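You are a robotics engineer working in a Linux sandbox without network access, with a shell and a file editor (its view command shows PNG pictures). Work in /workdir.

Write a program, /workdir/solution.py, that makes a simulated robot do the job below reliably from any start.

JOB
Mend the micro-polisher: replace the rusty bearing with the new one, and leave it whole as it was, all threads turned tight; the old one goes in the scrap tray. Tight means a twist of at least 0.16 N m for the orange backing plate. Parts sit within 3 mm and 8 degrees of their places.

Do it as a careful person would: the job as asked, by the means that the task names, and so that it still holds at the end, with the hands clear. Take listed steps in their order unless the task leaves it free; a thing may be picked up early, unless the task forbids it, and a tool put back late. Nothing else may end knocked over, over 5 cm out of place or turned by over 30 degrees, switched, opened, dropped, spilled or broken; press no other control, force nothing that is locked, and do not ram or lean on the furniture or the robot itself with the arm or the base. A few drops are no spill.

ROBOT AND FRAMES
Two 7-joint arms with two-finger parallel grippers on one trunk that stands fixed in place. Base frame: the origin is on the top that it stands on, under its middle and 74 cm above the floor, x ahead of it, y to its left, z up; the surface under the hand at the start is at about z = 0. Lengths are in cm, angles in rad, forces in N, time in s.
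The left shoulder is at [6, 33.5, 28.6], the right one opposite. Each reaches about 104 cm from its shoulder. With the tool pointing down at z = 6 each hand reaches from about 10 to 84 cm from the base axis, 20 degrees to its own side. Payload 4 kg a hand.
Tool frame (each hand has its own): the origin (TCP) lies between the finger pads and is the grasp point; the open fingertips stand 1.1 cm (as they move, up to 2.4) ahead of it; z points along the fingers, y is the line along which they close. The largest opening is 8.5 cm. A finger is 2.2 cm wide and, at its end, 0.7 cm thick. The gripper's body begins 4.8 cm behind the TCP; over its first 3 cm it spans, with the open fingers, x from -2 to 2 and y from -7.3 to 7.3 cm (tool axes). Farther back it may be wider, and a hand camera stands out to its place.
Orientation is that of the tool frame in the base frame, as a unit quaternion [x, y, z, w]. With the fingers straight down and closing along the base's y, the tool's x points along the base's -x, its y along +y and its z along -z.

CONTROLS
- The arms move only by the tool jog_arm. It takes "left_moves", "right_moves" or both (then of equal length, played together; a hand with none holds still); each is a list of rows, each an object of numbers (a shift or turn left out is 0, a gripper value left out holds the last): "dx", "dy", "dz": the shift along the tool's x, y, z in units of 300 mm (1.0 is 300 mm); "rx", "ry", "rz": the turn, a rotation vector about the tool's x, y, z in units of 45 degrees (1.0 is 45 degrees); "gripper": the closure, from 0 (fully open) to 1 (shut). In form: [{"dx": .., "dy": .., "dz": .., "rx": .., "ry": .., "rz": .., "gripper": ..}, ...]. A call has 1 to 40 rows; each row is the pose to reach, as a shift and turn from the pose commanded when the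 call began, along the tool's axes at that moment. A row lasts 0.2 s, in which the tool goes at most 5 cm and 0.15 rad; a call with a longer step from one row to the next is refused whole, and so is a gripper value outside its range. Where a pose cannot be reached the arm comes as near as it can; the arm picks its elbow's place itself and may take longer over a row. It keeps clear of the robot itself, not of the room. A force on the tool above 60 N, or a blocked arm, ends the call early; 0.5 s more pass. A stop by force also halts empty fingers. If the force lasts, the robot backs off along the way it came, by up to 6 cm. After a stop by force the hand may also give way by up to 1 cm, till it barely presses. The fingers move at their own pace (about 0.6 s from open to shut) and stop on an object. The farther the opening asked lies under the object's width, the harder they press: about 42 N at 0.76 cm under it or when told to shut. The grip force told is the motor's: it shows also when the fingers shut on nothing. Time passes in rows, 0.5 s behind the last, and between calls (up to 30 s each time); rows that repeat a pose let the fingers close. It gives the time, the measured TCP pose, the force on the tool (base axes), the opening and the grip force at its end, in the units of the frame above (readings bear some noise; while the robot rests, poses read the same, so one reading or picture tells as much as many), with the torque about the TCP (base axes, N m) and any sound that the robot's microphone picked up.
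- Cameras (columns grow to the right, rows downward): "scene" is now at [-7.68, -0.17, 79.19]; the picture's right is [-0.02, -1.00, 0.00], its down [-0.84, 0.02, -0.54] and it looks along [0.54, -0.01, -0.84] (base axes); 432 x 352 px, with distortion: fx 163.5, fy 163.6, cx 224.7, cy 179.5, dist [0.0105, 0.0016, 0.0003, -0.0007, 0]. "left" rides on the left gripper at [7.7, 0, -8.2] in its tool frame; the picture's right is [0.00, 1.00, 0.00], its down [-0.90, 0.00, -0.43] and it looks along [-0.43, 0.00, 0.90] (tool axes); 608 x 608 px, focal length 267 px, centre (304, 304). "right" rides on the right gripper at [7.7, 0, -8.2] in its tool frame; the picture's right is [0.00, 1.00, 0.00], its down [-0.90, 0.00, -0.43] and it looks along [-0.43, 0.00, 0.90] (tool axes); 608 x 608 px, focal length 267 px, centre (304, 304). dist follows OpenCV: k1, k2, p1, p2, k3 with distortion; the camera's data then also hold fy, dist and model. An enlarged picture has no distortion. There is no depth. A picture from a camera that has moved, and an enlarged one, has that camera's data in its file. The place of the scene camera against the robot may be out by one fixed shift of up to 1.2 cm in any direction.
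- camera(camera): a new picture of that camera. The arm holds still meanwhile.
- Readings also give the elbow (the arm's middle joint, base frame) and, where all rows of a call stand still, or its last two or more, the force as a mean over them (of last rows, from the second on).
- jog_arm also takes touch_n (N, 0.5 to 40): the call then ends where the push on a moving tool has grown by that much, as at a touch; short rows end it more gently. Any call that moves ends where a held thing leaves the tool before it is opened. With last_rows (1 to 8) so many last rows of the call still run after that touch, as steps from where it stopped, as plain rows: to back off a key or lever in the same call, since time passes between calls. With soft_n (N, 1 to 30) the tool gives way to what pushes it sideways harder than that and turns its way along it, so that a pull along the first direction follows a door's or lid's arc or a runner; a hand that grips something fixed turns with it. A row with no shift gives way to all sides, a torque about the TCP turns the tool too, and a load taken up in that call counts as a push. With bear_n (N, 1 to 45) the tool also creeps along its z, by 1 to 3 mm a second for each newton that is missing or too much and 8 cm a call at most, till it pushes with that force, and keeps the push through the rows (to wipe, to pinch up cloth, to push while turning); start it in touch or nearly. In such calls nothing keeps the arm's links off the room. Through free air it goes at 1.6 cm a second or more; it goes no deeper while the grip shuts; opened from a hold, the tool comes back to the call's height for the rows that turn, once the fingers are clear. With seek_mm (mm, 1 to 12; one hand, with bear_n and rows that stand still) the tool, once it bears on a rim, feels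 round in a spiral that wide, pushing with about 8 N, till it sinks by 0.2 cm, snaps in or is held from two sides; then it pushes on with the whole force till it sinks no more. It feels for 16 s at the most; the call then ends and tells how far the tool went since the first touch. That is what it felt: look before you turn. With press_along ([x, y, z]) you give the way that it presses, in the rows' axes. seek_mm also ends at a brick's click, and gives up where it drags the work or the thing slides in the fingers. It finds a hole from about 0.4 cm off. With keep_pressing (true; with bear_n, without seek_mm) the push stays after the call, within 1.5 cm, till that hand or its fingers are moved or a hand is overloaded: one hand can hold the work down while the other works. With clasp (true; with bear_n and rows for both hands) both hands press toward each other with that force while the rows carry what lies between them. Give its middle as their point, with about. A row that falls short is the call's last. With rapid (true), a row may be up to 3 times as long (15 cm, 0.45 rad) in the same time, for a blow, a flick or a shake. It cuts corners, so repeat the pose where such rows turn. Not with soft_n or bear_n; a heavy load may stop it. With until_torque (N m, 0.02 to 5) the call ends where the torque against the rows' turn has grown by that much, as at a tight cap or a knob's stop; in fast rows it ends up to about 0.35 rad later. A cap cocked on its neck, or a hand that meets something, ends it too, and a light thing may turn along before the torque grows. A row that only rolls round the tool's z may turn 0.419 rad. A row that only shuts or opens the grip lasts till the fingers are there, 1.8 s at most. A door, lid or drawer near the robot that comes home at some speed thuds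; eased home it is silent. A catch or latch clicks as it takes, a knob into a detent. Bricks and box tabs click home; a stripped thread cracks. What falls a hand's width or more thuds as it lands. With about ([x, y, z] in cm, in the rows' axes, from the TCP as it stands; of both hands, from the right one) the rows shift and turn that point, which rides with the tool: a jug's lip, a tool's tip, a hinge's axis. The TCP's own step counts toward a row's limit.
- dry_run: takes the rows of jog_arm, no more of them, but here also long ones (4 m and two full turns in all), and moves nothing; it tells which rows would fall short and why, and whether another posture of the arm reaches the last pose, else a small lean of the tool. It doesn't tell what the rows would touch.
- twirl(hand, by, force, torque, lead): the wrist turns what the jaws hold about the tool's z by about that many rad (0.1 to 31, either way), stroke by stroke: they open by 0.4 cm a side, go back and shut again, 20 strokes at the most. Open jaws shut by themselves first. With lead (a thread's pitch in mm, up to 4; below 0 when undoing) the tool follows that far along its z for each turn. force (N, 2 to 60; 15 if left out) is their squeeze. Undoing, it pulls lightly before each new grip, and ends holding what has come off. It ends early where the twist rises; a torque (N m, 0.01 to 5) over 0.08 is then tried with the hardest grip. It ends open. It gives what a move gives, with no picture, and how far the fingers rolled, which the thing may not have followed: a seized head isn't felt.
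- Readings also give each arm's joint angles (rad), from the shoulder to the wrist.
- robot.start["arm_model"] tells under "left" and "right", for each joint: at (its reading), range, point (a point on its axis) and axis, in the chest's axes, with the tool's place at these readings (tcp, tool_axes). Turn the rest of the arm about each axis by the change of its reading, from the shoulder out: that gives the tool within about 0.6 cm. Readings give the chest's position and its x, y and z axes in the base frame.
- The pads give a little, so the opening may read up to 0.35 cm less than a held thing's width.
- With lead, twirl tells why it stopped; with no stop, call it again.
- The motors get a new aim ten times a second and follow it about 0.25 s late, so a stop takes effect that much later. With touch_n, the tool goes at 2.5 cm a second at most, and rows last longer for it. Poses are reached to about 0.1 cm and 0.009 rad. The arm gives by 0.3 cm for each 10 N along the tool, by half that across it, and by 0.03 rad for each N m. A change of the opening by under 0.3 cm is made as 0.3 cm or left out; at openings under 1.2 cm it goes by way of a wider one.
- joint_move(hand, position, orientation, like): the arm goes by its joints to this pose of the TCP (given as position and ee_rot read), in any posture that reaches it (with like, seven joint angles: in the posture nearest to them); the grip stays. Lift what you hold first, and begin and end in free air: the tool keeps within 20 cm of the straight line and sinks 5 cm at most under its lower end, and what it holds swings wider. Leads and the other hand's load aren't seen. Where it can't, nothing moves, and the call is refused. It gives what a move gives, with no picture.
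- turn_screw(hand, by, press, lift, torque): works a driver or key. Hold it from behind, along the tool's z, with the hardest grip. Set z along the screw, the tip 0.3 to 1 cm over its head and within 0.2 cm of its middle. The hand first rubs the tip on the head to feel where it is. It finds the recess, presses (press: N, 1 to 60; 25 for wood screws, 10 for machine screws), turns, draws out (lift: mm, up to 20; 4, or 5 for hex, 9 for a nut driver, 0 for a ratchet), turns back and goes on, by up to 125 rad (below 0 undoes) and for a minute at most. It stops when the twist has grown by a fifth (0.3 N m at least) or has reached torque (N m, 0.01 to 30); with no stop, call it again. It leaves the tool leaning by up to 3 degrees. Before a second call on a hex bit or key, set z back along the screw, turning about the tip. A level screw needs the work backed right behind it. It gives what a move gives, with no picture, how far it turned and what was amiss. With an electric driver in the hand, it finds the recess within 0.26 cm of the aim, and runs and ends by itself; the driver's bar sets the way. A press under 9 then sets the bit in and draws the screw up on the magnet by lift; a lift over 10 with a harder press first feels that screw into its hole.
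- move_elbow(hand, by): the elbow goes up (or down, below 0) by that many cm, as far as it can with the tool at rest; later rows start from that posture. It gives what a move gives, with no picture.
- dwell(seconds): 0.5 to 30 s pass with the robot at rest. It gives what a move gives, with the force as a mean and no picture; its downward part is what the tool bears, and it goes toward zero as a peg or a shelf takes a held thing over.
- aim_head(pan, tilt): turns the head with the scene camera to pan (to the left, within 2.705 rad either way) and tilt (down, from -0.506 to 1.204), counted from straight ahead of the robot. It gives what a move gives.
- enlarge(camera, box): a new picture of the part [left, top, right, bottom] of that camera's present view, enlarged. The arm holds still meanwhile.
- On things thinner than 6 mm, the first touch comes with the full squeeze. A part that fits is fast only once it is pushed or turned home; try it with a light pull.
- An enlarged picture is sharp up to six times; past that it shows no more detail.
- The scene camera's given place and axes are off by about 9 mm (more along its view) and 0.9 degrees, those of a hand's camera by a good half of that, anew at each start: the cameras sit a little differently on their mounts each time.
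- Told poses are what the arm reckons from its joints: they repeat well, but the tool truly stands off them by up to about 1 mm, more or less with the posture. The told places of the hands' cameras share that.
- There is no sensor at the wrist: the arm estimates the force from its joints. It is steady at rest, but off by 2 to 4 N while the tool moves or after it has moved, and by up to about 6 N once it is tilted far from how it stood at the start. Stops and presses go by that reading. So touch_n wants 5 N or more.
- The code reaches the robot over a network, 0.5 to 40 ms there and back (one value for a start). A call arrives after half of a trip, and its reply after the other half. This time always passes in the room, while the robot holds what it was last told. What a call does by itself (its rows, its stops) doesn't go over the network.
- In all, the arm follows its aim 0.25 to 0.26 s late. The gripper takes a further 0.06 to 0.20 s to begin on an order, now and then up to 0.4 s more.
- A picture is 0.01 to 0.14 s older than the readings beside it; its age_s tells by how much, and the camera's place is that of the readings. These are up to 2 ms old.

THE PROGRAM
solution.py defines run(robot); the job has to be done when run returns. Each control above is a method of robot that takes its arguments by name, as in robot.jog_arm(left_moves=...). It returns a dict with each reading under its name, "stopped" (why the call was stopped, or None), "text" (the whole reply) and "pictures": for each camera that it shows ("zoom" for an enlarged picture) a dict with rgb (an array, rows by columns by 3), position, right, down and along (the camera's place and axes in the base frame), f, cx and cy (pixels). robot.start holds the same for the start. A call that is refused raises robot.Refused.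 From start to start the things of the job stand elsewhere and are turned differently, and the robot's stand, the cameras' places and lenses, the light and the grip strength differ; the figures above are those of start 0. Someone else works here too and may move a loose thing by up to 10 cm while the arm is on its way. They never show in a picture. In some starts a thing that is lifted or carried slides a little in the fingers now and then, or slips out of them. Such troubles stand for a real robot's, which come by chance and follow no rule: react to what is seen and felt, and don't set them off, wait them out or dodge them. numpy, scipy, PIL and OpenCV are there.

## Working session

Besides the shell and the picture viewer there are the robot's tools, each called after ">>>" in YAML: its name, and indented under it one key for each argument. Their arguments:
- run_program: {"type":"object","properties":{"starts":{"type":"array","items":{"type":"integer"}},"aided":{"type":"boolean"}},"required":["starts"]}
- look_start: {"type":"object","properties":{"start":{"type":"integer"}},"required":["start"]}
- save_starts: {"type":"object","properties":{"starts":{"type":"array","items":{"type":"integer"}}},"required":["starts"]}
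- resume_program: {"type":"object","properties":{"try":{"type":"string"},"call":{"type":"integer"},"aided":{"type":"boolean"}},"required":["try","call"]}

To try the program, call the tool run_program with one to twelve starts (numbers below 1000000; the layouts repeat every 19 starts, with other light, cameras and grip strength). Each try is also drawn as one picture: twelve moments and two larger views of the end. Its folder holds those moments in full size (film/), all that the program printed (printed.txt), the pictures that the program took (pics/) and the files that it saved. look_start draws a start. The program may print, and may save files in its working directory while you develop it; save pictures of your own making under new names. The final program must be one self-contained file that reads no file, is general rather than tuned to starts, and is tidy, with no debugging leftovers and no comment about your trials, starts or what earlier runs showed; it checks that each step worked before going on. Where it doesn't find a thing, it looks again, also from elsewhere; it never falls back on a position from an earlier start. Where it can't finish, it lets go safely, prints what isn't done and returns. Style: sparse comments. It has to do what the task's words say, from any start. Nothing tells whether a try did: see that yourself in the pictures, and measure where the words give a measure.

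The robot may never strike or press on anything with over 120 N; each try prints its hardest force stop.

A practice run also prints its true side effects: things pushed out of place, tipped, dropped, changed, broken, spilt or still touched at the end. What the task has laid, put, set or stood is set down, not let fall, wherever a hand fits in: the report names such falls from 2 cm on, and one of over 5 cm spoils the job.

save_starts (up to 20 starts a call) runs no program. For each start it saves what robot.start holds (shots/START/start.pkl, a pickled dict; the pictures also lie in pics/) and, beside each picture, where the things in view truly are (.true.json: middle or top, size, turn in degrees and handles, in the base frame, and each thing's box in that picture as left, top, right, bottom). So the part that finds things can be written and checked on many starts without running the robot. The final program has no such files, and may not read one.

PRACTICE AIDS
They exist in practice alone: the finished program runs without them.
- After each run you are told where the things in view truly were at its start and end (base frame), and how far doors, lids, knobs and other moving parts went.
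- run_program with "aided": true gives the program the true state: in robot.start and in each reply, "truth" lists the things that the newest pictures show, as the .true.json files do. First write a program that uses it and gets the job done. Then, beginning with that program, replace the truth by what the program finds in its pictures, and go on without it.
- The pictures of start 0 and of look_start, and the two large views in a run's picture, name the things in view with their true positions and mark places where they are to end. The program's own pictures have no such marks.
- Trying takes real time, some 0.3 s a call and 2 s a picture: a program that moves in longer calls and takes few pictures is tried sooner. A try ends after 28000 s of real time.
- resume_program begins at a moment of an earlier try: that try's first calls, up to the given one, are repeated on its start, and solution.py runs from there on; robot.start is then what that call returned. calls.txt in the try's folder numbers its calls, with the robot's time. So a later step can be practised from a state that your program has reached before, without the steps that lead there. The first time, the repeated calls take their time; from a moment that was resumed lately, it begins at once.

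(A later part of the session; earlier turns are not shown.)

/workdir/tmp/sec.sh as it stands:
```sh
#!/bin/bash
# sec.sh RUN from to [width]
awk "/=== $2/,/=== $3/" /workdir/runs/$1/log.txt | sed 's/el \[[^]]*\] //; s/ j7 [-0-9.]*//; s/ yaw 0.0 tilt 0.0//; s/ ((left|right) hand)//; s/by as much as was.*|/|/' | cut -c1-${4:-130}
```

```bash
cd /workdir; tmp/sec.sh 025_start14 "fit the new" "zzz" 150 | head -75
```

```text
# === fit the new bearing
# take new bearing [64.15 -7.25]
 263 r 488 grip 4.9 -> [ 23.05 -10.97   6.56] h0.49 F[-2.   0.7 -0.7] T-0.05 op 4.96/0  | z7.46 F3
 264 r 489 n4 -> [ 22.93 -10.9   19.98] h0.49 F[-1.5 -0.5 -2.3] T0.09 op 4.96/0  | z7.46 F4
 265 r 492 n11 -> [64.15 -7.2  20.1 ] h0.52 F[-1.1  0.2  0.3] T0.16 op 4.96/0  | z7.64 F5
 266 r 493 n4 -> [64.27 -7.14  7.45] h0.52 F[ 0.   2.  -0.8] T0.06 op 4.96/0  | z7.64 F5
# sight 267 new bearing [63.87 -6.67  1.8 ] sc 0.66 err [-0.03  0.03 -0.  ] true yaw 20.0 tilt 0
 268 r 494 n1 -> [63.9  -6.71  7.44] h0.52 F[ 0.3 -0.6 -1.6] T0.04 op 4.96/0  | z7.64 F5
 269 r 496 n8 touch=9 -> [63.88 -6.68  3.43] h0.52 F[-0.7  1.5 -0.2] T0.14 op 4.96/0  | z7.64 F5
 270 r 497 n1 -> [63.87 -6.69  3.38] h0.52 F[-1.1  0.6 -0.2] T0.12 op 4.96/0  | z7.64 F5
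 271 r 498 grip 0.0 -> [63.86 -6.69  3.37] h0.52 F[-1.1  0.6 -0.3] T0.12 op 2.94/38  | z7.64 F5
 272 r 500 n5 -> [63.83 -6.63  6.37] h0.52 F[-1.   0.7 -3.5] T0.00 op 2.94/37  | z7.64 F5
 273 r 501 n4 -> [63.76 -6.59 20.04] h0.52 F[-1.3  2.5 -3.6] T0.11 op 2.91/38  | z7.64 F5
 274 r 503 n5 -> [ 46.27 -13.64  19.88] h0.49 F[-1.3  0.6 -0.9] T0.20 op 2.91/37  | z7.64 F6
# held 275 new bearing [ 46.28 -13.63  18.25] yaw -61.4 tilt 0.0 sc 0.56 err [-0.02  0.07 -0.05] true yaw 15.0 tilt 0
# offset [-0.01 -0.01  0.05] true [-0.03  0.06 -0.  ]
 276 r 504 n2 -> [ 46.39 -13.61  15.79] h0.49 F[ 0.2  0.  -0.5] T0.12 op 2.91/38  | z7.64 F5
 277 r 505 n1 -> [ 46.28 -13.61  15.79] h0.49 F[-0.4 -1.2 -1.6] T0.10 op 2.91/38  | z7.64 F5
 278 r 507 n20 touch=5 -> [ 46.23 -13.64  14.54] h0.49 F[-0.5  2.1 -2.1] T0.26 op 2.91/38 row 9 (right hand): TOUCH | z7.65 F1
# rests at 11.557
 279 r 524 n4 bear_=10 seek_=6 -> [ 45.56 -13.37  13.81] h0.48 F[-1.6  1.7 -0.6] T0.16 op 2.88/38  | z7.65 F1
# sought [ 45.6  -13.35  10.83] time: 524.4
left_position: [42.36, -6.35, 7.65]
left_ee_rot: [0.5, 0.816, -0.134, 0.257]
left_contact_force: [-0.1, -0.2, 0.6]
left_mean force: [-0.15, -0.11, 0.57]
left_ft_torque: [0.19, 0.05, 0.13]
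left_opening: 2.45
left_grip_force: 0.2
left_joint angles: [0.346, 0.717, -0.538, 2.103, -0.698, -0.229, -1.983]
left_elbow: [32.02, 24.3, 60.51]
right_position: [45.56, -13.37, 13.81]
right_ee_rot: [
 280 r 528 n15 bear_=44 -> [ 45.66 -13.24   8.32] h0.48 F[-12.6  -1.5  43.2] T0.07 op 2.88/38  | z7.66 F0
# pressed to 5.337
 281 r 530 grip 4.5 -> [ 45.66 -13.27   8.34] h0.48 F[-1.5  0.4 -0.7] T0.24 op 4.59/0  | z7.65 F1
 282 r 531 n2 -> [ 46.43 -13.81  12.96] h0.48 F[-1.2 -0.4 -0.2] T0.14 op 4.59/0  | z7.65 F1
 283 r 532 n1 -> [ 46.21 -13.56  15.04] h0.48 F[-0.5  1.4 -2. ] T0.08 op 4.59/0  | z7.65 F1
# mark spindle [ 46.71 -12.56  11.6 ] sc 0.22
# inspect 284 new bearing [ 45.97 -12.9    8.01] yaw -61.4 tilt 0.0 sc 0.19 err [1.37 0.3  1.31] true yaw 11.0 tilt 40
 285 r 534 n1 -> [ 46.3  -13.62  17.52] h0.48 F[ 0.1  0.8 -1.2] T0.10 op 4.59/0  | z7.65 F1
# mark spindle [ 46.4  -12.43  11.6 ] sc 0.26
# inspect 286 new bearing [ 45.96 -12.85   8.49] yaw -61.4 tilt 0.0 sc 0.18 err [1.36 0.35 1.79] true yaw 11.0 tilt 40
# take new bearing [ 46.31 -13.58]
 287 l 536 n3 -> [42.35 -6.35  7.65] h2.03 F[-0.2 -0.8  0.9] T0.15 op 2.45/1 
 288 l 538 n5 -> [42.66 -6.22  7.59] h2.03 F[-3.6  5.6 18.5] T0.30 op 2.17/3 
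 289 l 540 n5 -> [42.64 -6.23  7.54] h2.02 F[-4.6  6.2 30. ] T0.35 op 2.33/7 
 290 l 541 n5 -> [42.61 -6.23  7.52] h2.02 F[-4.5  6.  36.5] T0.33 op 2.29/8 
 291 l 543 n5 -> [42.6  -6.22  7.52] h2.02 F[-3.8  4.1 37.6] T0.32 op 2.29/8 
 292 r 544 n1 -> [ 46.35 -13.62  20.04] h0.48 F[-2.1  0.  -2.5] T0.01 op 4.59/0  | z7.52 F38
 293 r 544 n2 -> [ 46.21 -13.61  15.05] h0.48 F[-0.6 -0.5 -1.4] T0.23 op 4.59/0  | z7.52 F38
# mark spindle [ 46.7  -12.61  11.6 ] sc 0.22
# inspect 294 new bearing [ 45.99 -12.93   8.09] yaw -61.4 tilt 0.0 sc 0.17 err [1.39 0.27 1.39] true yaw 11.0 tilt 40
 295 r 546 n1 -> [ 46.39 -13.61  17.59] h0.48 F[-1.5  1.4 -1.9] T0.07 op 4.59/0  | z7.52 F38
# mark spindle [ 46.42 -12.43  11.6 ] sc 0.29
# inspect 296 new bearing [ 45.97 -12.85   8.44] yaw -61.4 tilt 0.0 sc 0.16 err [1.37 0.35 1.74] true yaw 11.0 tilt 40
 297 r 548 grip 4.9 -> [ 46.36 -13.61  17.58] h0.48 F[-1.4  1.5 -1.9] T0.07 op 4.99/0  | z7.52 F38
 298 r 549 n1 -> [ 46.36 -13.6   20.02] h0.48 F[-1.4  0.4 -1.9] T0.10 op 4.99/0  | z7.52 F38
 299 r 550 n1 -> [ 46.26 -13.59  20.05] h0.52 F[-1.6 -0.2 -2.6] T0.20 op 4.99/0  | z7.52 F38
# search 300 new bearing [ 42.7  -14.16   1.4 ] sc 0.20 err [-1.9  -0.96 -5.3 ] true yaw 11.0 tilt 40
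# search 300 new bearing [ 47.15 -14.81   1.4 ] sc 0.20 err [ 2.55 -1.61 -5.3 ] true yaw 11.0 tilt 40
 301 r 555 n15 -> [ 46.33 -13.61  19.94] h2.62 F[-1.1  0.1 -0.6] T0.14 op 4.99/0  | z7.52 F38
# search 302 new bearing [ 45.38 -13.81   1.4 ] sc 0.58 err [ 0.78 -0.61 -5.3 ] true yaw 11.0 tilt 40
# search 302 new bearing [ 48.86 -14.48   1.4 ] sc 0.22 err [ 4.26 -1.28 -5.3 ] true yaw 11.0 tilt 40
 303 r 558 n3 -> [ 37.89 -18.98  19.99] h2.62 F[-1.8  0.6 -1.2] T0.12 op 4.99/0  | z7.52 F38
# search 304 new bearing [ 47.46 -12.65   1.4 ] sc 0.52 err [ 2.86  0.55 -5.3 ] true yaw 11.0 tilt 40
# search 304 new bearing [ 50.59 -13.69   1.4 ] sc 0.21 err [ 5.99 -0.49 -5.3 ] true yaw 11.0 tilt 40
 305 r 561 n4 -> [ 51.84 -21.94  20.05] h2.36 F[-1.9  1.2 -1. ] T0.09 op 4.99/0  | z7.52 F38
# search 306 new bearing [ 43.77 -12.53   1.4 ] sc 0.21 err [-0.83  0.67 -5.3 ] true yaw 11.0 tilt 40
# search 306 new bearing [ 63.79 -21.93   1.4 ] sc 0.22 err [19.19 -8.73 -5.3 ] true yaw 11.0 tilt 40
 307 r 565 n4 -> [54.76 -8.23 20.06] h2.62 F[-0.9  1.1 -0.3] T0.10 op 4.99/0  | z7.52 F38
# search 308 new bearing [ 43.63 -15.04   1.4 ] sc 0.26 err [-0.97 -1.84 -5.3 ] true yaw 11.0 tilt 40
# search 308 new bearing [65.53 -2.12  1.4 ] sc 0.20 err [20.93 11.08 -5.3 ] true yaw 11.0 tilt 40
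# detour 0.627
 309 r 572 n16 -> [ 46.3  -13.47  19.87] h0.49 F[-0.8  0.  -1.7] T0.14 op 4.99/0  | z7.52 F38
```

```bash
cd /workdir; grep '^# plan' runs/025_start14/log.txt | tail -2; awk '/=== take off the rusty/,/sight 267/' runs/025_start14/log.txt | cut -c1-150; tmp/sec.sh 025_start3 "END TEST" "zzz" 170 | sed -n '61,75p'
```

```text
# plan left holds (0.45, 0.0) flaw 0.01 room 11.8 heading 0.489
# plan merit 11.042 ['rusty bearing']
# === take off the rusty bearing
 230 l 417 n3 -> [42.21 -6.31  7.57] h2.04 j7 1.98 el [31 23 61] F[-1. -1.  0.] T0.06 op 2.45/0 
 231 l 419 n5 -> [42.23 -6.35  7.43] h2.03 j7 1.98 el [31 24 61] F[-4.7  4.5 16.5] T-0.05 op 2.51/18 
 232 l 420 n5 -> [42.21 -6.34  7.42] h2.03 j7 1.98 el [32 24 61] F[-6.7  5.5 31. ] T-0.02 op 2.48/17 
 233 l 422 n5 -> [42.21 -6.33  7.42] h2.03 j7 1.98 el [32 24 60] F[-6.3  5.8 37.9] T-0.02 op 2.48/18 
 234 l 423 n5 -> [42.2  -6.32  7.42] h2.03 j7 1.99 el [32 24 60] F[-5.6  3.8 39.2] T-0.05 op 2.48/17 
 235 l 425 n5 -> [42.2  -6.32  7.42] h2.03 j7 1.99 el [32 24 60] F[-4.8  3.9 40.5] T-0.08 op 2.48/17 
 236 r 427 n4 -> [ 65.04 -21.99  19.93] h0.49 j7 0.25 el [ 35 -30  58] F[-1.7 -0.1 -2.2] T0.11 op 5.89/0  | z7.42 F40
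 237 r 429 n6 -> [ 46.28 -13.49  20.04] h0.49 j7 -0.04 el [ 23 -28  67] F[-2.   1.2 -1.2] T0.05 op 5.89/0  | z7.42 F41
 238 r 430 n2 -> [ 46.31 -13.55  15.23] h0.49 j7 -0.05 el [ 25 -27  65] F[-1.2  0.9 -3. ] T0.11 op 5.89/0  | z7.42 F40
# mark spindle [ 46.31 -13.58  11.6 ] yaw 0.0 tilt 0.0 sc 0.66
# inspect 239 rusty bearing [ 46.31 -13.58   7.  ] yaw -61.4 tilt 0.0 sc 0.52 err [0.01 0.12 0.  ] true yaw -61.0 tilt 0
 240 r 433 grip 4.6 -> [ 46.28 -13.51  15.17] h0.49 j7 -0.06 el [ 25 -27  65] F[ 0.   1.6 -3.5] T0.13 op 4.59/0  | z7.42 F41
 241 r 433 n1 -> [ 46.26 -13.53  16.12] h0.49 j7 -0.05 el [ 25 -27  66] F[-2.1  0.8 -1.3] T0.00 op 4.59/0  | z7.42 F41
 242 r 437 n15 touch=9 -> [ 46.26 -13.55   8.61] h0.49 j7 -0.08 el [ 29 -25  63] F[-1.  -0.3 -1.7] T0.15 op 4.59/0  | z7.42 F40
 243 r 438 n1 -> [ 46.24 -13.55   8.53] h0.49 j7 -0.08 el [ 29 -25  63] F[-1.1  0.6 -1.1] T0.18 op 4.59/0  | z7.42 F40
 244 r 439 grip 0.0 -> [ 46.38 -13.6    8.55] h0.49 j7 -0.07 el [ 29 -25  63] F[-1.7 -1.1 -0.7] T0.23 op 3.01/37  | z7.42 F40
 245 l 440 n3 -> [42.21 -6.33  7.42] h2.03 j7 1.99 el [32 24 60] F[-4.6  3.6 40.7] T-0.05 op 2.48/17 
 246 r 444 n18 -> [ 46.33 -13.59   9.16] h0.48 j7 -0.07 el [ 29 -25  63] F[  0.7  -0.1 -17.4] T0.02 op 3.01/38  | z7.42 F41
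 247 r 448 n18 -> [ 46.34 -13.6    9.81] h0.49 j7 -0.07 el [ 28 -25  64] F[ -1.5   1.6 -11.2] T-0.07 op 3.01/38  | z7.42 F41
 248 r 453 n18 -> [ 46.36 -13.63  10.58] h0.49 j7 -0.06 el [ 28 -26  64] F[  0.7   0.6 -15.3] T0.14 op 3.01/38  | z7.42 F41
 249 r 457 n18 -> [ 46.38 -13.58  11.26] h0.49 j7 -0.05 el [ 27 -26  64] F[ -0.1  -0.1 -11.3] T0.03 op 3.01/37  | z7.42 F41
 250 r 461 n18 -> [ 46.34 -13.58  12.06] h0.48 j7 -0.05 el [ 27 -26  64] F[ -1.3  -0.2 -14.2] T-0.11 op 3.01/38  | z7.42 F41
 251 r 465 n18 -> [ 46.37 -13.6   12.78] h0.48 j7 -0.05 el [ 27 -26  65] F[ -0.4   1.1 -14.6] T0.00 op 3.01/38  | z7.42 F41
 252 r 469 n18 -> [ 46.37 -13.61  13.52] h0.48 j7 -0.05 el [ 26 -26  65] F[ 1.5  0.1 -8.2] T0.07 op 3.01/38  | z7.42 F40
 253 r 473 n18 -> [ 46.36 -13.63  14.14] h0.48 j7 -0.04 el [ 26 -26  65] F[  3.1  -2.  -19. ] T-0.01 op 3.01/38  | z7.42 F41
 254 r 475 n6 -> [ 46.32 -13.57  16.06] h0.48 j7 -0.04 el [ 25 -27  66] F[-1.3  0.2 -0.7] T0.07 op 3.01/37  | z7.42 F41
 255 r 477 n6 -> [ 46.34 -13.57  17.27] h0.48 j7 -0.03 el [ 24 -27  66] F[-1.2 -0.6 -0.2] T-0.03 op 3.01/38  | z7.42 F41
 256 r 478 n1 -> [ 46.3  -13.56  20.11] h0.48 j7 -0.03 el [ 23 -28  67] F[-1.3  1.3 -0.4] T0.13 op 3.01/38  | z7.42 F41
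 257 r 479 n6 -> [ 22.94 -11.03  19.89] h0.49 j7 -0.46 el [  9 -31  70] F[-1.1  0.9  0.3] T0.27 op 3.01/38  | z7.42 F39
 258 r 481 n4 -> [ 23.04 -11.12   6.44] h0.49 j7 -0.66 el [ 19 -21  67] F[-1.2  1.4 -1. ] T0.16 op 3.01/38  | z7.42 F40
 259 r 482 n5 touch=9 -> [ 23.1  -10.94   4.07] h0.49 j7 -0.69 el [ 21 -19  65] F[-1.8  1.  -2.4] T0.16 op 3.01/38  | z7.42 F40
 260 r 485 n10 touch=5 -> [ 23.14 -10.89   3.14] h0.49 j7 -0.70 el [ 21 -18  65] F[-1.3  1.1 -2.1] T0.16 op 3.01/38 row 9 (right hand): TOUCH by as mu
 261 r 486 grip 4.6 -> [ 23.14 -10.99   3.12] h0.49 j7 -0.70 el [ 21 -18  65] F[-0.8  0.1 -2.4] T0.20 op 4.56/0  | z7.46 F3
 262 r 487 n1 -> [ 23.04 -10.99   6.57] h0.49 j7 -0.67 el [ 19 -22  67] F[-1.8  1.4 -0.6] T-0.07 op 4.56/0  | z7.46 F3
# === fit the new bearing
# take new bearing [64.15 -7.25]
 263 r 488 grip 4.9 -> [ 23.05 -10.97   6.56] h0.49 j7 -0.66 el [ 19 -22  67] F[-2.   0.7 -0.7] T-0.05 op 4.96/0  | z7.46 F3
 264 r 489 n4 -> [ 22.93 -10.9   19.98] h0.49 j7 -0.47 el [  9 -32  70] F[-1.5 -0.5 -2.3] T0.09 op 4.96/0  | z7.46 F4
 265 r 492 n11 -> [64.15 -7.2  20.1 ] h0.52 j7 0.04 el [ 37 -22  55] F[-1.1  0.2  0.3] T0.16 op 4.96/0  | z7.64 F5
 266 r 493 n4 -> [64.27 -7.14  7.45] h0.52 j7 0.03 el [ 39 -21  52] F[ 0.   2.  -0.8] T0.06 op 4.96/0  | z7.64 F5
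# sight 267 new bearing [63.87 -6.67  1.8 ] yaw 0.0 tilt 0.0 sc 0.66 err [-0.03  0.03 -0.  ] true yaw 20.0 tilt 0
 577 r 988 n1 -> [37.9   8.61 14.1 ] h0.59 F[-0.1  0.7  1.3] T-0.01 op 5.17/34  | z7.26 F37
 578 r 988 n1 -> [37.9   8.61 14.1 ] h0.61 F[-1.6  0.   2.4] T-0.03 op 5.17/34  | z7.26 F37
 579 r 990 n6 -> [37.12  8.07 14.77] h0.61 F[ 0.5 -1.8 -3.8] T0.19 op 5.13/34 row 5 (right hand): the arm was blocked; the  | z7.83 F2
# TROUBLE Traceback (most recent call last):
  File "solution.py", line 1291, in run
    step()
    ~~~~^^
  File "solution.py", line 1357, in _test
    _scrap_old(self)
    ~~~~~~~~~~^^^^^^
  File "solution.py", line 1259, in scrap_old
    self.let_go()
    ~~~~~~~~~~~^^
  File "solution.py", line 841, in let_go
    self.rest(self.worker)
```

```bash
cd /workdir; grep '^# plan' runs/025_start18/log.txt | tail -2; awk '/=== take off the dust/,0' runs/025_start18/log.txt | cut -c1-170 | head -50
```

```text
# plan left holds (0.3, -0.5) flaw 1.01 room 10.8 heading 0.422
# plan merit 10.757 ['new bearing']
# === take off the dust seal
 207 l 372 n3 -> [25.83 21.14  6.68] h2.15 j7 1.39 el [31 37 62] F[1.9 0.2 4.2] T-0.12 op 2.43/1 
 208 l 373 n5 -> [25.91 21.17  6.54] h2.15 j7 1.39 el [31 37 62] F[ 5.1  1.2 27.9] T0.03 op 2.59/8 
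 209 l 375 n5 -> [25.95 21.18  6.47] h2.16 j7 1.39 el [32 37 62] F[ 5.4  0.8 39.8] T0.05 op 2.69/11 
 210 l 376 n5 -> [25.96 21.18  6.46] h2.15 j7 1.40 el [32 37 62] F[ 4.5  1.  43. ] T0.03 op 2.72/13 
 211 r 378 n4 -> [34.04 -7.07 19.99] h0.42 j7 -0.34 el [ 16 -25  69] F[-0.7 -0.5 -1.9] T0.09 op 5.41/0  | z6.46 F43
 212 r 380 n5 -> [27.04 11.56 20.11] h0.42 j7 -0.76 el [ 17 -15  65] F[-0.5 -0.7  0. ] T0.08 op 5.41/0  | z6.46 F43
 213 r 382 n2 -> [26.96 11.57 15.13] h0.42 j7 -0.76 el [ 18 -13  64] F[1.1 0.6 0.6] T0.25 op 5.41/0  | z6.46 F43
# mark spindle [26.96 11.54 11.6 ] yaw 0.0 tilt 0.0 sc 0.56
# inspect 214 dust seal [26.96 11.53  8.42] yaw -66.3 tilt 0.0 sc 0.50 err [ 0.06  0.03 -0.03] true yaw -66.0 tilt 0
 215 r 384 grip 5.0 -> [26.92 11.58 15.11] h0.42 j7 -0.76 el [ 18 -13  64] F[ 0.2 -1.5  0. ] T0.10 op 4.99/0  | z6.46 F43
 216 r 384 n1 -> [26.91 11.58 15.56] h0.42 j7 -0.76 el [ 18 -13  64] F[-0.2  0.9 -1.3] T0.00 op 4.99/0  | z6.46 F43
 217 r 387 n11 touch=9 -> [26.93 11.55 10.06] h0.42 j7 -0.77 el [ 19 -11  62] F[0.  0.4 0.4] T0.16 op 4.99/0  | z6.46 F43
 218 r 388 n1 -> [26.93 11.54  9.96] h0.42 j7 -0.77 el [ 19 -11  62] F[-0.3  0.2  0.8] T0.18 op 4.99/0  | z6.46 F43
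 219 r 389 grip 0.0 -> [26.94 11.51  9.97] h0.42 j7 -0.77 el [ 19 -11  62] F[-0.4 -2.2  1.3] T0.19 op 3.39/40  | z6.46 F43
 220 l 390 n3 -> [25.95 21.18  6.46] h2.15 j7 1.40 el [32 37 62] F[ 4.2  1.  42.9] T0.02 op 2.72/13 
 221 r 392 n6 -> [26.89 11.51 10.63] h0.42 j7 -0.77 el [ 19 -11  62] F[  0.5  -2.4 -14.1] T-0.08 op 3.39/40  | z6.45 F43
 222 r 394 n6 -> [26.91 11.47 12.32] h0.42 j7 -0.76 el [ 18 -12  63] F[  0.3   0.4 -13.6] T-0.03 op 3.39/39  | z6.45 F43
 223 r 396 n6 -> [26.92 11.5  13.39] h0.42 j7 -0.76 el [ 18 -12  63] F[  0.    0.6 -16.7] T0.05 op 3.39/40  | z6.45 F43
 224 r 397 n6 -> [26.92 11.54 14.81] h0.42 j7 -0.76 el [ 18 -13  64] F[ 0.1 -0.5 -0.1] T0.28 op 3.39/39  | z6.45 F43
 225 r 399 n6 -> [26.93 11.51 16.  ] h0.42 j7 -0.76 el [ 18 -13  64] F[ 0.2 -0.9 -0.6] T-0.12 op 3.39/40  | z6.45 F43
 226 r 400 n2 -> [26.92 11.51 20.02] h0.42 j7 -0.75 el [ 17 -15  65] F[-0.1 -0.3 -0.5] T0.10 op 3.39/40  | z6.45 F43
 227 r 402 n5 -> [11.61 21.09 20.01] h0.42 j7 -1.10 el [11 -8 62] F[0.7 1.4 0.4] T0.20 op 3.39/39 out of reach | z6.45 F43
# TROUBLE Traceback (most recent call last):
  File "solution.py", line 1291, in run
    step()
    ~~~~^^
  File "solution.py", line 1154, in take_off
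    self.bring(self.worker, part, partial(self.lay_aside, self.worker))
    ~~~~~~~~~~^^^^^^^^^^^^^^^^^^^^^^^^^^^^^^^^^^^^^^^^^^^^^^^^^^^^^^^^^
  File "solution.py", line 1028, in bring
    if deliver():
       ~~~~~~~^^
  File "solution.py", line 1010, in lay_aside
    return self.park(hand)
           ~~~~~~~~~^^^^^^
  File "solution.py", line 967, in park
    self.travel(hand, place, self.liking(hand, place))
    ~~~~~~~~~~~^^^^^^^^^^^^^^^^^^^^^^^^^^^^^^^^^^^^^^^
  File "solution.py", line 763, in travel
    hand.move(goal, rot)
    ~~~~~~~~~^^^^^^^^^^^
  File "solution.py", line 203, in move
    raise Trouble(f'the {self.name} hand could not get to its place ({self.stopped})')
<run_path>.Trouble: the right hand could not get to its place (out of reach)

 228 r 402 n1 -> [11.65 21.06 20.03] h0.42 j7 -1.10 el [11 -8 62] F[0.8 1.4 0. ] T0.23 op 3.39/40 out of reach | z6.45 F43
# TEXT heard: thud
 229 r 403 grip 5.0 -> [11.6  21.05 20.03] h0.42 j7 -1.10 el [11 -8 62] F[ 0.5 -0.1  0. ] T0.16 op 4.96/0  | z6.45 F43
 230 r 404 n5 -> [11.57 21.04 20.49] h0.42 j7 -1.10 el [11 -8 62] F[ 0.4  0.  -0.4] T0.09 op 4.96/0 out of reach | z6.45 F43
```

```bash
cd /workdir; for s in 3 16; do echo "--- $s"; grep '^# \(inspect\|===\|rests\|pressed\|sought\|offset\|scrap\|take\|detour\|TEXT\)' runs/025_start$s/log.txt | grep -v '^# take' | sed 's/ yaw 0.0 tilt 0.0//; s/ tilt 0.0//; s/true yaw/ty/; s/^# //; s/time:.*//' | cut -c1-120 | grep -v '^===' ; done; tmp/sec.sh 025_start16 "END TEST" "zzz" 150 | grep '^#' | head -9
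```

```text
--- 3
inspect 75 foam pad [38.15  9.19 15.2 ] yaw -65.8 sc 0.53 err [0.05 0.09 0.  ] ty -66.0 tilt 0
inspect 81 foam pad [38.18  9.21 15.2 ] yaw -65.8 sc 0.50 err [0.08 0.11 0.  ] ty -66.0 tilt 0
inspect 104 backing plate [38.22  9.21 13.2 ] yaw -65.8 sc 0.70 err [ 0.12  0.11 -0.  ] ty -66.0 tilt 0
inspect 169 spacer [38.34  9.22 10.52] yaw -65.8 sc 0.66 err [0.14 0.12 0.02] ty -66.0 tilt 0
inspect 190 counterweight [38.31  9.21  9.42] yaw -65.8 sc 0.44 err [ 0.13  0.03 -0.13] ty -66.0 tilt 0
inspect 212 dust seal [38.33  9.22  8.4 ] yaw -65.8 sc 0.50 err [ 0.13  0.12 -0.05] ty -66.0 tilt 0
inspect 242 bearing cover [38.35  9.18  7.45] yaw -65.8 sc 0.42 err [ 0.15  0.08 -0.05] ty -66.0 tilt 0
inspect 265 rusty bearing [38.33  9.17  6.98] yaw -65.8 sc 0.53 err [ 0.13  0.07 -0.02] ty -66.0 tilt 0
scrap [ 36.89 -13.76] [ 39.5 -23. ] 0.941 (([ 39.5, -22.6,   1.2]), -99.0, 0)
offset [0.04 0.04 0.07] true [0.16 0.11 0.02]
rests at 10.377
pressed to 5.407
inspect 309 new bearing [38.24  9.13  8.6 ] yaw -65.8 sc 0.44 err [0.14 0.13 0.  ] ty -51.0 tilt 1
pressed 7.010
inspect 318 new bearing [38.21  9.14  6.89] yaw -65.8 sc 0.57 err [ 0.11  0.04 -0.11] ty -51.0 tilt 0
offset [0.09 0.05 0.22] true [0.07 0.03 0.11]
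rests at 7.447
pressed to 6.177
inspect 339 bearing cover [38.24  9.06  7.46] yaw -65.8 sc 0.45 err [ 0.14  0.06 -0.04] ty -71.0 tilt 0
offset [0.04 0.01 0.13] true [ 0.1   0.06 -0.05]
rests at 11.413
sought [37.61  8.83 10.78] 
pressed to 7.643
inspect 360 dust seal [37.71  8.78 11.29] yaw -65.8 sc 0.42 err [0.11 0.08 0.04] ty -59.0 tilt 2
pressed 11.170
inspect 369 dust seal [37.72  8.73 11.19] yaw -65.8 sc 0.42 err [0.12 0.03 0.04] ty -59.0 tilt 1
pressed 8.440
inspect 377 dust seal [37.77  8.68  8.36] yaw -65.8 sc 0.51 err [ 0.07  0.08 -0.09] ty -59.0 tilt 1
offset [0.13 0.11 0.27] true [-0.18  0.54  0.05]
rests at 8.450
pressed to 8.440
inspect 398 counterweight [37.75  8.69  9.39] yaw -66.4 sc 0.46 err [ 0.06  0.1  -0.16] ty -66.0 tilt 0
offset [0.66 0.35 1.08] true [0.19 0.12 0.08]
rests at 9.546
pressed to 9.536
inspect 420 spacer [37.76  8.7  10.59] yaw -65.8 sc 0.65 err [0.16 0.1  0.09] ty -32.0 tilt 0
offset [ 0.    0.05 -0.  ] true [ 0.07  0.07 -0.01]
rests at 11.048
inspect 499 backing plate [37.88  8.64 13.2 ] yaw -65.8 sc 0.71 err [0.08 0.04 0.  ] ty 18.0 tilt 0
offset [0.83 0.19 1.73] true [0.09 0.02 0.26]
rests at 13.367
pressed to 13.237
inspect 519 foam pad [37.79  8.62 15.2 ] yaw -65.8 sc 0.50 err [-0.01  0.02 -0.1 ] ty -53.0 tilt 0
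pressed 15.186
inspect 527 foam pad [37.91  8.65 15.2 ] yaw -65.8 sc 0.47 err [0.11 0.05 0.  ] ty -53.0 tilt 0
scrap tray [39.5, -22.6, 1.2] -99.000 0
--- 16
inspect 76 foam pad [37.73  5.31 15.2 ] yaw -67.7 sc 0.52 err [-0.07  0.01  0.  ] ty -67.0 tilt 0
inspect 83 foam pad [37.71  5.29 15.2 ] yaw -67.7 sc 0.56 err [-0.09 -0.01  0.  ] ty -67.0 tilt 0
inspect 104 backing plate [37.75  5.32 13.2 ] yaw -67.7 sc 0.72 err [-0.05  0.02  0.  ] ty -67.0 tilt 0
detour 0.749
inspect 172 spacer [37.86  5.29 10.52] yaw -67.7 sc 0.70 err [-0.04 -0.01  0.02] ty -67.0 tilt 0
inspect 192 counterweight [37.86  5.28  9.57] yaw -66.0 sc 0.44 err [-0.03 -0.01  0.02] ty -67.0 tilt 0
inspect 214 dust seal [37.9   5.24  8.4 ] yaw -66.0 sc 0.55 err [ 0.   -0.06 -0.05] ty -67.0 tilt 0
inspect 238 bearing cover [37.94  5.21  7.48] yaw -66.0 sc 0.46 err [-0.06 -0.09 -0.02] ty -67.0 tilt 0
detour 0.910
inspect 260 rusty bearing [37.94  5.25  7.  ] yaw -66.0 sc 0.54 err [-0.06 -0.05  0.  ] ty -67.0 tilt 0
scrap [ 34.44 -14.11] [ 34.75 -23.6 ] 0.938 (([ 35. , -23.3,   1.2]), -94.0, 0)
offset [-0.04 -0.   -0.05] true [-0.09  0.01 -0.02]
rests at 10.357
pressed to 5.407
inspect 304 new bearing [37.85  5.16 11.56] yaw -66.0 sc 0.45 err [-0.05 -0.04 -0.04] ty -83.0 tilt 2
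pressed 7.570
pressed 6.970
inspect 314 new bearing [37.82  5.16  6.92] yaw -66.0 sc 0.57 err [-0.08 -0.04 -0.08] ty -84.0 tilt 0
offset [ 0.05  0.04 -0.09] true [-0.05  0.03 -0.1 ]
rests at 9.267
pressed to 5.937
inspect 333 bearing cover [37.86  5.11  7.28] yaw -66.0 sc 0.48 err [-0.14 -0.09 -0.22] ty -59.0 tilt 0
offset [0.09 0.07 0.12] true [ 0.01 -0.03  0.05]
rests at 11.373
sought [37.33  4.47 10.23] 
pressed to 7.363
inspect 355 dust seal [37.76  4.65  8.42] yaw -66.0 sc 0.54 err [-0.04 -0.05 -0.03] ty -59.0 tilt 0
pressed 8.350
inspect 364 dust seal [37.78  4.63  8.38] yaw -66.0 sc 0.55 err [-0.02 -0.07 -0.07] ty -59.0 tilt 0
offset [0.1  0.07 0.17] true [-0.35  0.47 -0.04]
rests at 8.330
pressed to 8.330
inspect 387 counterweight [37.82  4.59  9.53] yaw -64.8 sc 0.49 err [-0.05 -0.09 -0.02] ty -65.0 tilt 0
offset [ 0.04  0.05 -0.  ] true [ 0.    0.   -0.06]
rests at 10.226
pressed to 9.476
inspect 406 spacer [37.78  4.66 10.4 ] yaw -66.0 sc 0.68 err [-0.12 -0.04 -0.1 ] ty -45.0 tilt 0
offset [-0.01  0.   -0.  ] true [-0.08  0.    0.01]
rests at 11.058
inspect 483 backing plate [37.87  4.61 13.2 ] yaw -66.0 sc 0.73 err [-0.03  0.01 -0.  ] ty 30.0 tilt 0
offset [0.59 0.21 0.56] true [-0.03 -0.06  0.19]
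rests at 13.397
pressed to 13.167
inspect 504 foam pad [37.82  4.57 15.2 ] yaw -66.0 sc 0.48 err [-0.08 -0.03 -0.1 ] ty -76.0 tilt 0
pressed 15.146
inspect 512 foam pad [37.91  4.61 15.2 ] yaw -66.0 sc 0.53 err [ 0.01 -0.09  0.  ] ty -76.0 tilt 0
scrap tray [35.0, -23.3, 1.2] -94.000 0
# === END TEST
# micro-polisher [34.3, 13.7, 5.8] -68.000 0
# new bearing [38.0, 4.7, 6.3] -85.000 0
# bearing cover [37.9, 4.6, 6.8] -59.000 0
# blue dust seal [38.0, 4.7, 8.0] -59.000 0
# brass counterweight [38.2, 4.2, 9.0] -65.000 0
# orange backing plate [37.9, 4.7, 11.9] 30.000 0
# yellow foam pad [37.9, 4.7, 14.2] -76.000 0
# scrap tray [35.0, -23.3, 1.2] -94.000 0
```

```bash
cd /workdir && cat build.sh && wc -l src/* && cat src/a_core.py
```

```text
#!/bin/bash
cd /workdir
if [ "$1" = final ]; then cat src/a_core.py src/b_survey.py src/c_parts.py src/d_job.py | grep -v '#DEV' > solution.py
else cat src/a_core.py src/b_survey.py src/c_parts.py src/d_job.py src/z_dev.py $2 > solution.py; fi
python -m py_compile solution.py && wc -l solution.py
  293 src/a_core.py
  119 src/b_survey.py
  131 src/c_parts.py
  753 src/d_job.py
   42 src/z_dev.py
 1338 total
"""Replace the micro-polisher's bearing: one hand holds the body down, the other strips and rebuilds the spindle.

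Lengths are in cm, angles in rad. A hand's heading is the direction, seen from above, of its camera side.
"""
from contextlib import suppress
from dataclasses import dataclass, replace
from functools import partial
from itertools import product

import cv2
import numpy as np
from scipy.optimize import least_squares
from scipy.spatial.transform import Rotation as Rot

UP = np.array([0.0, 0.0, 1.0])
OPEN = 8.5
HIGH = 42.0
STILL = np.zeros(3), np.zeros(3)


class Trouble(Exception):
    """A step that could not be made to work."""


def wrap(angle):
    return (angle + np.pi) % (2 * np.pi) - np.pi


def unit(angle):
    return np.array([np.cos(angle), np.sin(angle)])


def direction(vector):
    return np.arctan2(vector[1], vector[0])


def at(xy, z):
    return np.array([xy[0], xy[1], z], float)


def upright(heading, lean=0.0):
    """Fingers down, their tips leaning toward the camera side by `lean`."""
    return Rot.from_euler('z', heading + np.pi) * Rot.from_euler('y', np.pi + lean)


def fingertip(opening):
    """How far the fingertips stand ahead of the TCP."""
    return np.sqrt(5.71 ** 2 - (opening / 2 - 0.492) ** 2) - 3.244


class Arm:
    """Kinematics from the arm model that the robot tells."""

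    def __init__(self, start, name):
        model = start['arm_model'][name]
        origin, axes = np.array(start['chest position']), np.array(start['chest axes'])
        self.side = 1 if name == 'left' else -1
        self.zero, self.range = np.array(model['at']), np.array(model['range'])
        self.points = np.array(model['point']) @ axes + origin
        self.axes = np.array(model['axis']) @ axes
        self.axes /= np.linalg.norm(self.axes, axis=1)[:, None]
        self.tcp = np.array(model['tcp']) @ axes + origin
        self.tool = (np.array(model['tool_axes']) @ axes).T
        self.shoulder = self.points[1]
        self.upper, self.fore, self.wrist = np.linalg.norm(
            np.diff([*self.points[1:6:2], self.tcp], axis=0), axis=1)

    def forward(self, joints):
        turns = Rot.from_rotvec(self.axes * (joints - self.zero)[:, None]).as_matrix()
        rot, shift, points = np.eye(3), np.zeros(3), []
        for point, turn in zip(self.points, turns):
            points.append(rot @ point + shift)
            shift = shift + rot @ (point - turn @ point)
            rot = rot @ turn
        return rot @ self.tcp + shift, rot @ self.tool, np.array(points)

    def azimuth(self, pos):
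        return direction(pos[:2] - self.shoulder[:2])

    def elbow(self, wrist):
        """The highest elbow for a wrist point."""
        span = np.linalg.norm(wrist - self.shoulder)
        way = (wrist - self.shoulder) / span
        along = min((self.upper ** 2 - self.fore ** 2 + span ** 2) / (2 * span), self.upper)
        rise = UP - way * way[2]
        return self.shoulder + along * way + np.sqrt(self.upper ** 2 - along ** 2) * rise / np.linalg.norm(rise)

    def within_reach(self, pos, rot):
        """The nearest place to `pos` that leaves the elbow a little bent."""
        way = pos - self.wrist * rot.apply(UP) - self.shoulder
        return pos - way * max(1 - (self.upper + self.fore - 2.0) / np.linalg.norm(way), 0)

    def posture(self, pos, rot):
        """Joint angles for a pose with the elbow high, and how far they miss it."""
        elbow = self.elbow(pos - self.wrist * rot.apply(UP))
        goal = rot.as_matrix()

        def miss(joints):
            tcp, tool, points = self.forward(joints)
            return np.r_[tcp - pos, 30 * Rot.from_matrix(tool @ goal.T).as_rotvec(),
                         0.01 * (points[3] - elbow), 0.03 * joints[[2, 4]]]

        low, high = self.range[:, 0] + 0.12, self.range[:, 1] - 0.12
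        guesses = [[-self.side * self.azimuth(pos), 0.5, 0, 1.4, 0, 1.2, roll] for roll in (-2.0, 2.0)]
        fits = [least_squares(miss, np.clip(guess, low + 0.01, high - 0.01), bounds=(low, high), max_nfev=40)
                for guess in guesses]
        best = min(fits, key=lambda fit: fit.cost)
        return best.x, np.linalg.norm(best.fun[:6])


class Hand:
    def __init__(self, robot, name):
        self.robot, self.name = robot, name
        self.arm = Arm(robot.start, name)
        self.read(robot.start)
        self.aim = self.pos, self.rot
        self.camera_error, self.calibrated = np.zeros(6), False
        self.wood = self.held = self.dropped = None
        self.first_picture = robot.start['pictures'][name]
        view = View(self.first_picture, self.camera_error)
        self.mount = self.rot.inv().apply(view.pos - self.pos), self.rot.inv().apply(view.axes)

    def read(self, reply):
        self.pos = np.array(reply[self.name + '_position'], float)
        self.rot = Rot.from_quat(reply[self.name + '_ee_rot'])
        self.joints = np.array(reply[self.name + '_joint angles'], float)
        self.force = np.array(reply[self.name + '_contact_force'], float)
        self.twist = reply[self.name + '_ft_torque'][2]
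        self.opening, self.grip_force = reply[self.name + '_opening'], reply[self.name + '_grip_force']
        self.stopped = reply.get('stopped') or ('out of reach' if 'out of reach' in reply.get('text', '') else None)
        dev_read(self, reply)  #DEV

    @property
    def heading(self):
        return direction(self.rot.apply([1, 0, 0]))

    @property
    def roll(self):
        """The last joint's angle, counted like the heading."""
        return -self.arm.side * self.joints[6]

    def jog(self, steps, **options):
        """Play (shift, turn) steps given in tool axes; True if the call ran to its end."""
        rows = [dict(zip(('dx', 'dy', 'dz', 'rx', 'ry', 'rz'),
                         map(float, np.r_[np.divide(shift, 30), np.divide(turn, np.pi / 4)]))) for shift, turn in steps]
        self.read(self.robot.jog_arm(**{self.name + '_moves': rows}, **options))
        pos, rot = self.aim
        shift, turn = steps[-1]
        self.aim = pos + rot.apply(shift), rot * Rot.from_rotvec(turn)
        off = np.linalg.norm(self.aim[0] - self.pos) > 0.18 or (self.aim[1].inv() * self.rot).magnitude() > 0.02
        if self.stopped or off:
            self.aim = self.pos, self.rot
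        if self.stopped and 'left the tool' in self.stopped:
            self.dropped = self.pos
        dev_jog(self, steps, options)  #DEV
        return not self.stopped

    def path(self, pos, rot, stride):
        """Steps along a straight line, turning whichever way keeps the last joint in range."""
        start, base = self.aim
        heading, goal = (direction(r.apply([1, 0, 0])) for r in (base, rot))
        swing = wrap(self.arm.azimuth(pos) - self.arm.azimuth(start))
        turn = wrap(goal - heading)
        if abs(turn) > 0.3 and abs(self.roll + turn - swing) > np.pi:
            turn -= 2 * np.pi * np.sign(self.roll + turn - swing)
        lean = (base.inv() * Rot.from_euler('z', -turn) * rot).as_rotvec()
        count = int(np.ceil(max(np.linalg.norm(pos - start) / stride, (abs(turn) + np.linalg.norm(lean)) / 0.14, 1)))
        return [(start + (pos - start) * k / count,
                 Rot.from_euler('z', turn * k / count) * base * Rot.from_rotvec(lean * k / count))
                for k in range(1, count + 1)]

    def slide(self, pos, rot=None, stride=4.0, **options):
        """Go straight to a pose; True unless something ended the move early."""
        poses = self.path(np.asarray(pos, float), self.aim[1] if rot is None else rot, stride)
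        for first in range(0, len(poses), 20):
            start, base = self.aim
            steps = [(base.inv().apply(p - start), (base.inv() * r).as_rotvec()) for p, r in poses[first:first + 20]]
            if not self.jog(steps, **options):
                return False
        return True

    def feel(self, pos, stride, force):
        """Go toward a place; False if something is in the way. The force reading wavers, so a touch must repeat."""
        for count in range(8):
            before = self.pos
            if self.slide(pos, stride=stride, touch_n=force):
                return True
            if count and np.linalg.norm(self.pos - before) < 0.15:
                break
        return False

    def move(self, pos, rot=None, within=0.2):
        """Go to a pose through free air and make sure of having got there."""
        rot = self.aim[1] if rot is None else rot
        for _ in range(3):
            if np.linalg.norm(self.pos - pos) < within and (self.rot.inv() * rot).magnitude() < 0.025:
                return
            if self.slide(pos, rot):
                self.aim = 0.4 * self.aim[0] + 0.6 * self.pos, self.aim[1]
            elif 'left the tool' not in self.stopped:
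                break
        if np.linalg.norm(self.pos - pos) > 0.5:
            raise Trouble(f'the {self.name} hand could not get to its place ({self.stopped})')

    def push(self, shift, rows=3):
        """Shift the aim, whatever resists, and read the force at rest."""
        shift = self.rot.inv().apply(shift)
        return self.jog([(shift * min(k / rows, 1), np.zeros(3)) for k in range(1, rows + 3)])

    def turn(self, angle, step, pitch, **options):
        """Turn about the tool's axis, anticlockwise from above, following a right-hand thread."""
        count = int(np.ceil(abs(angle) / step))
        return self.jog([(-UP * pitch * part / (2 * np.pi), -UP * part)
                         for part in angle * np.arange(1, count + 1) / count], **options)

    def wiggle(self, twist):
        """Pull a little way while twisting out and back, which eases a tight fit; the tighter, the shorter the way."""
        rise = np.clip(1.8 + 0.08 * self.force[2], 0.45, 1.1)
        return self.jog([(-UP * rise * k / 18, -UP * twist * (1 - abs(k % 6 - 3) / 3)) for k in range(1, 19)])

    def rise(self, z):
        if self.pos[2] < z - 0.2:
            self.move(self.arm.within_reach(at(self.aim[0], z), self.rot))

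    def swing(self, pos, rot):
        """Go by the joints into the best posture for a pose; for use well above the table."""
        pos = self.arm.within_reach(pos, rot)
        joints, _ = self.arm.posture(pos, rot)
        try:
            self.read(self.robot.joint_move(hand=self.name, position=pos.tolist(), orientation=rot.as_quat().tolist(),
                                            like=joints.tolist()))
            self.aim = (pos, rot) if np.linalg.norm(self.pos - pos) < 0.18 else (self.pos, self.rot)
            dev_jog(self, 'swing', {})  #DEV
        except self.robot.Refused as refusal:
            log('swing refused', refusal)  #DEV
            self.move(pos, rot)

    def grip(self, opening):
        row = {'gripper': float(np.clip(1 - opening / OPEN, 0, 1))}
        self.read(self.robot.jog_arm(**{self.name + '_moves': [row, row]}))
        dev_jog(self, 'grip %.1f' % opening, {})  #DEV
        return self.opening

    def holds(self):
        if self.held is None:
            return False
        if self.grip_force < 1.0:
            self.jog([STILL] * 3)
        if self.grip_force > 1.0 and (self.held is PAD or abs(self.opening - self.held.width) < 0.3):
            return True
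        self.held = None
        return False

    def release(self, part):
        self.grip(min(part.width + 1.6, OPEN))
        self.held = None

    def look(self, point=None, radius=0.0):
        """A picture of the hand's camera, enlarged to `radius` round `point` if that is given."""
        if point is None:
            reply = self.robot.camera(camera=self.name)
            dev_read(self, reply)  #DEV
            return View(reply['pictures'][self.name], self.camera_error)
        first, size = self.first_picture, len(self.first_picture['rgb'])
        ray = self.mount[1] @ (self.rot.inv().apply(point - self.pos) - self.mount[0])
        half = int(np.clip(first['f'] * (radius + 0.5) / max(ray[2], 1), size / 12, size / 2))
        middle = np.array([first['cx'], first['cy']]) + first['f'] * ray[:2] / max(ray[2], 1)
        u, v = (int(c) for c in np.clip(middle, half, size - half))
        reply = self.robot.enlarge(camera=self.name, box=[u - half, v - half, u + half, v + half])
        dev_read(self, reply)  #DEV
        return View(reply['pictures']['zoom'], self.camera_error)


class View:
    """A picture with its camera, corrected by the camera's estimated mounting error."""

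    def __init__(self, picture, error):
        self.picture = picture
        self.rgb = np.asarray(picture['rgb'], np.uint8)
        told = np.array([picture['right'], picture['down'], picture['along']], float)
        self.pos = np.array(picture['position']) + error[:3] @ told
        self.axes = Rot.from_rotvec(error[3:]).as_matrix() @ told
        self.f, self.middle = picture['f'], np.array([picture['cx'], picture['cy']]) - 0.5

    def project(self, points):
        rays = (points - self.pos) @ self.axes.T
        return self.middle + self.f * rays[..., :2] / np.maximum(rays[..., 2:], 1e-3)

    def sample(self, image, points, outside=0.0):
        """Values of an image of this view's size at the places of a 2-D array of points."""
        pixels = self.project(points).astype(np.float32)
        return cv2.remap(image, pixels[..., 0], pixels[..., 1], cv2.INTER_LINEAR, borderValue=[outside] * 4)
```

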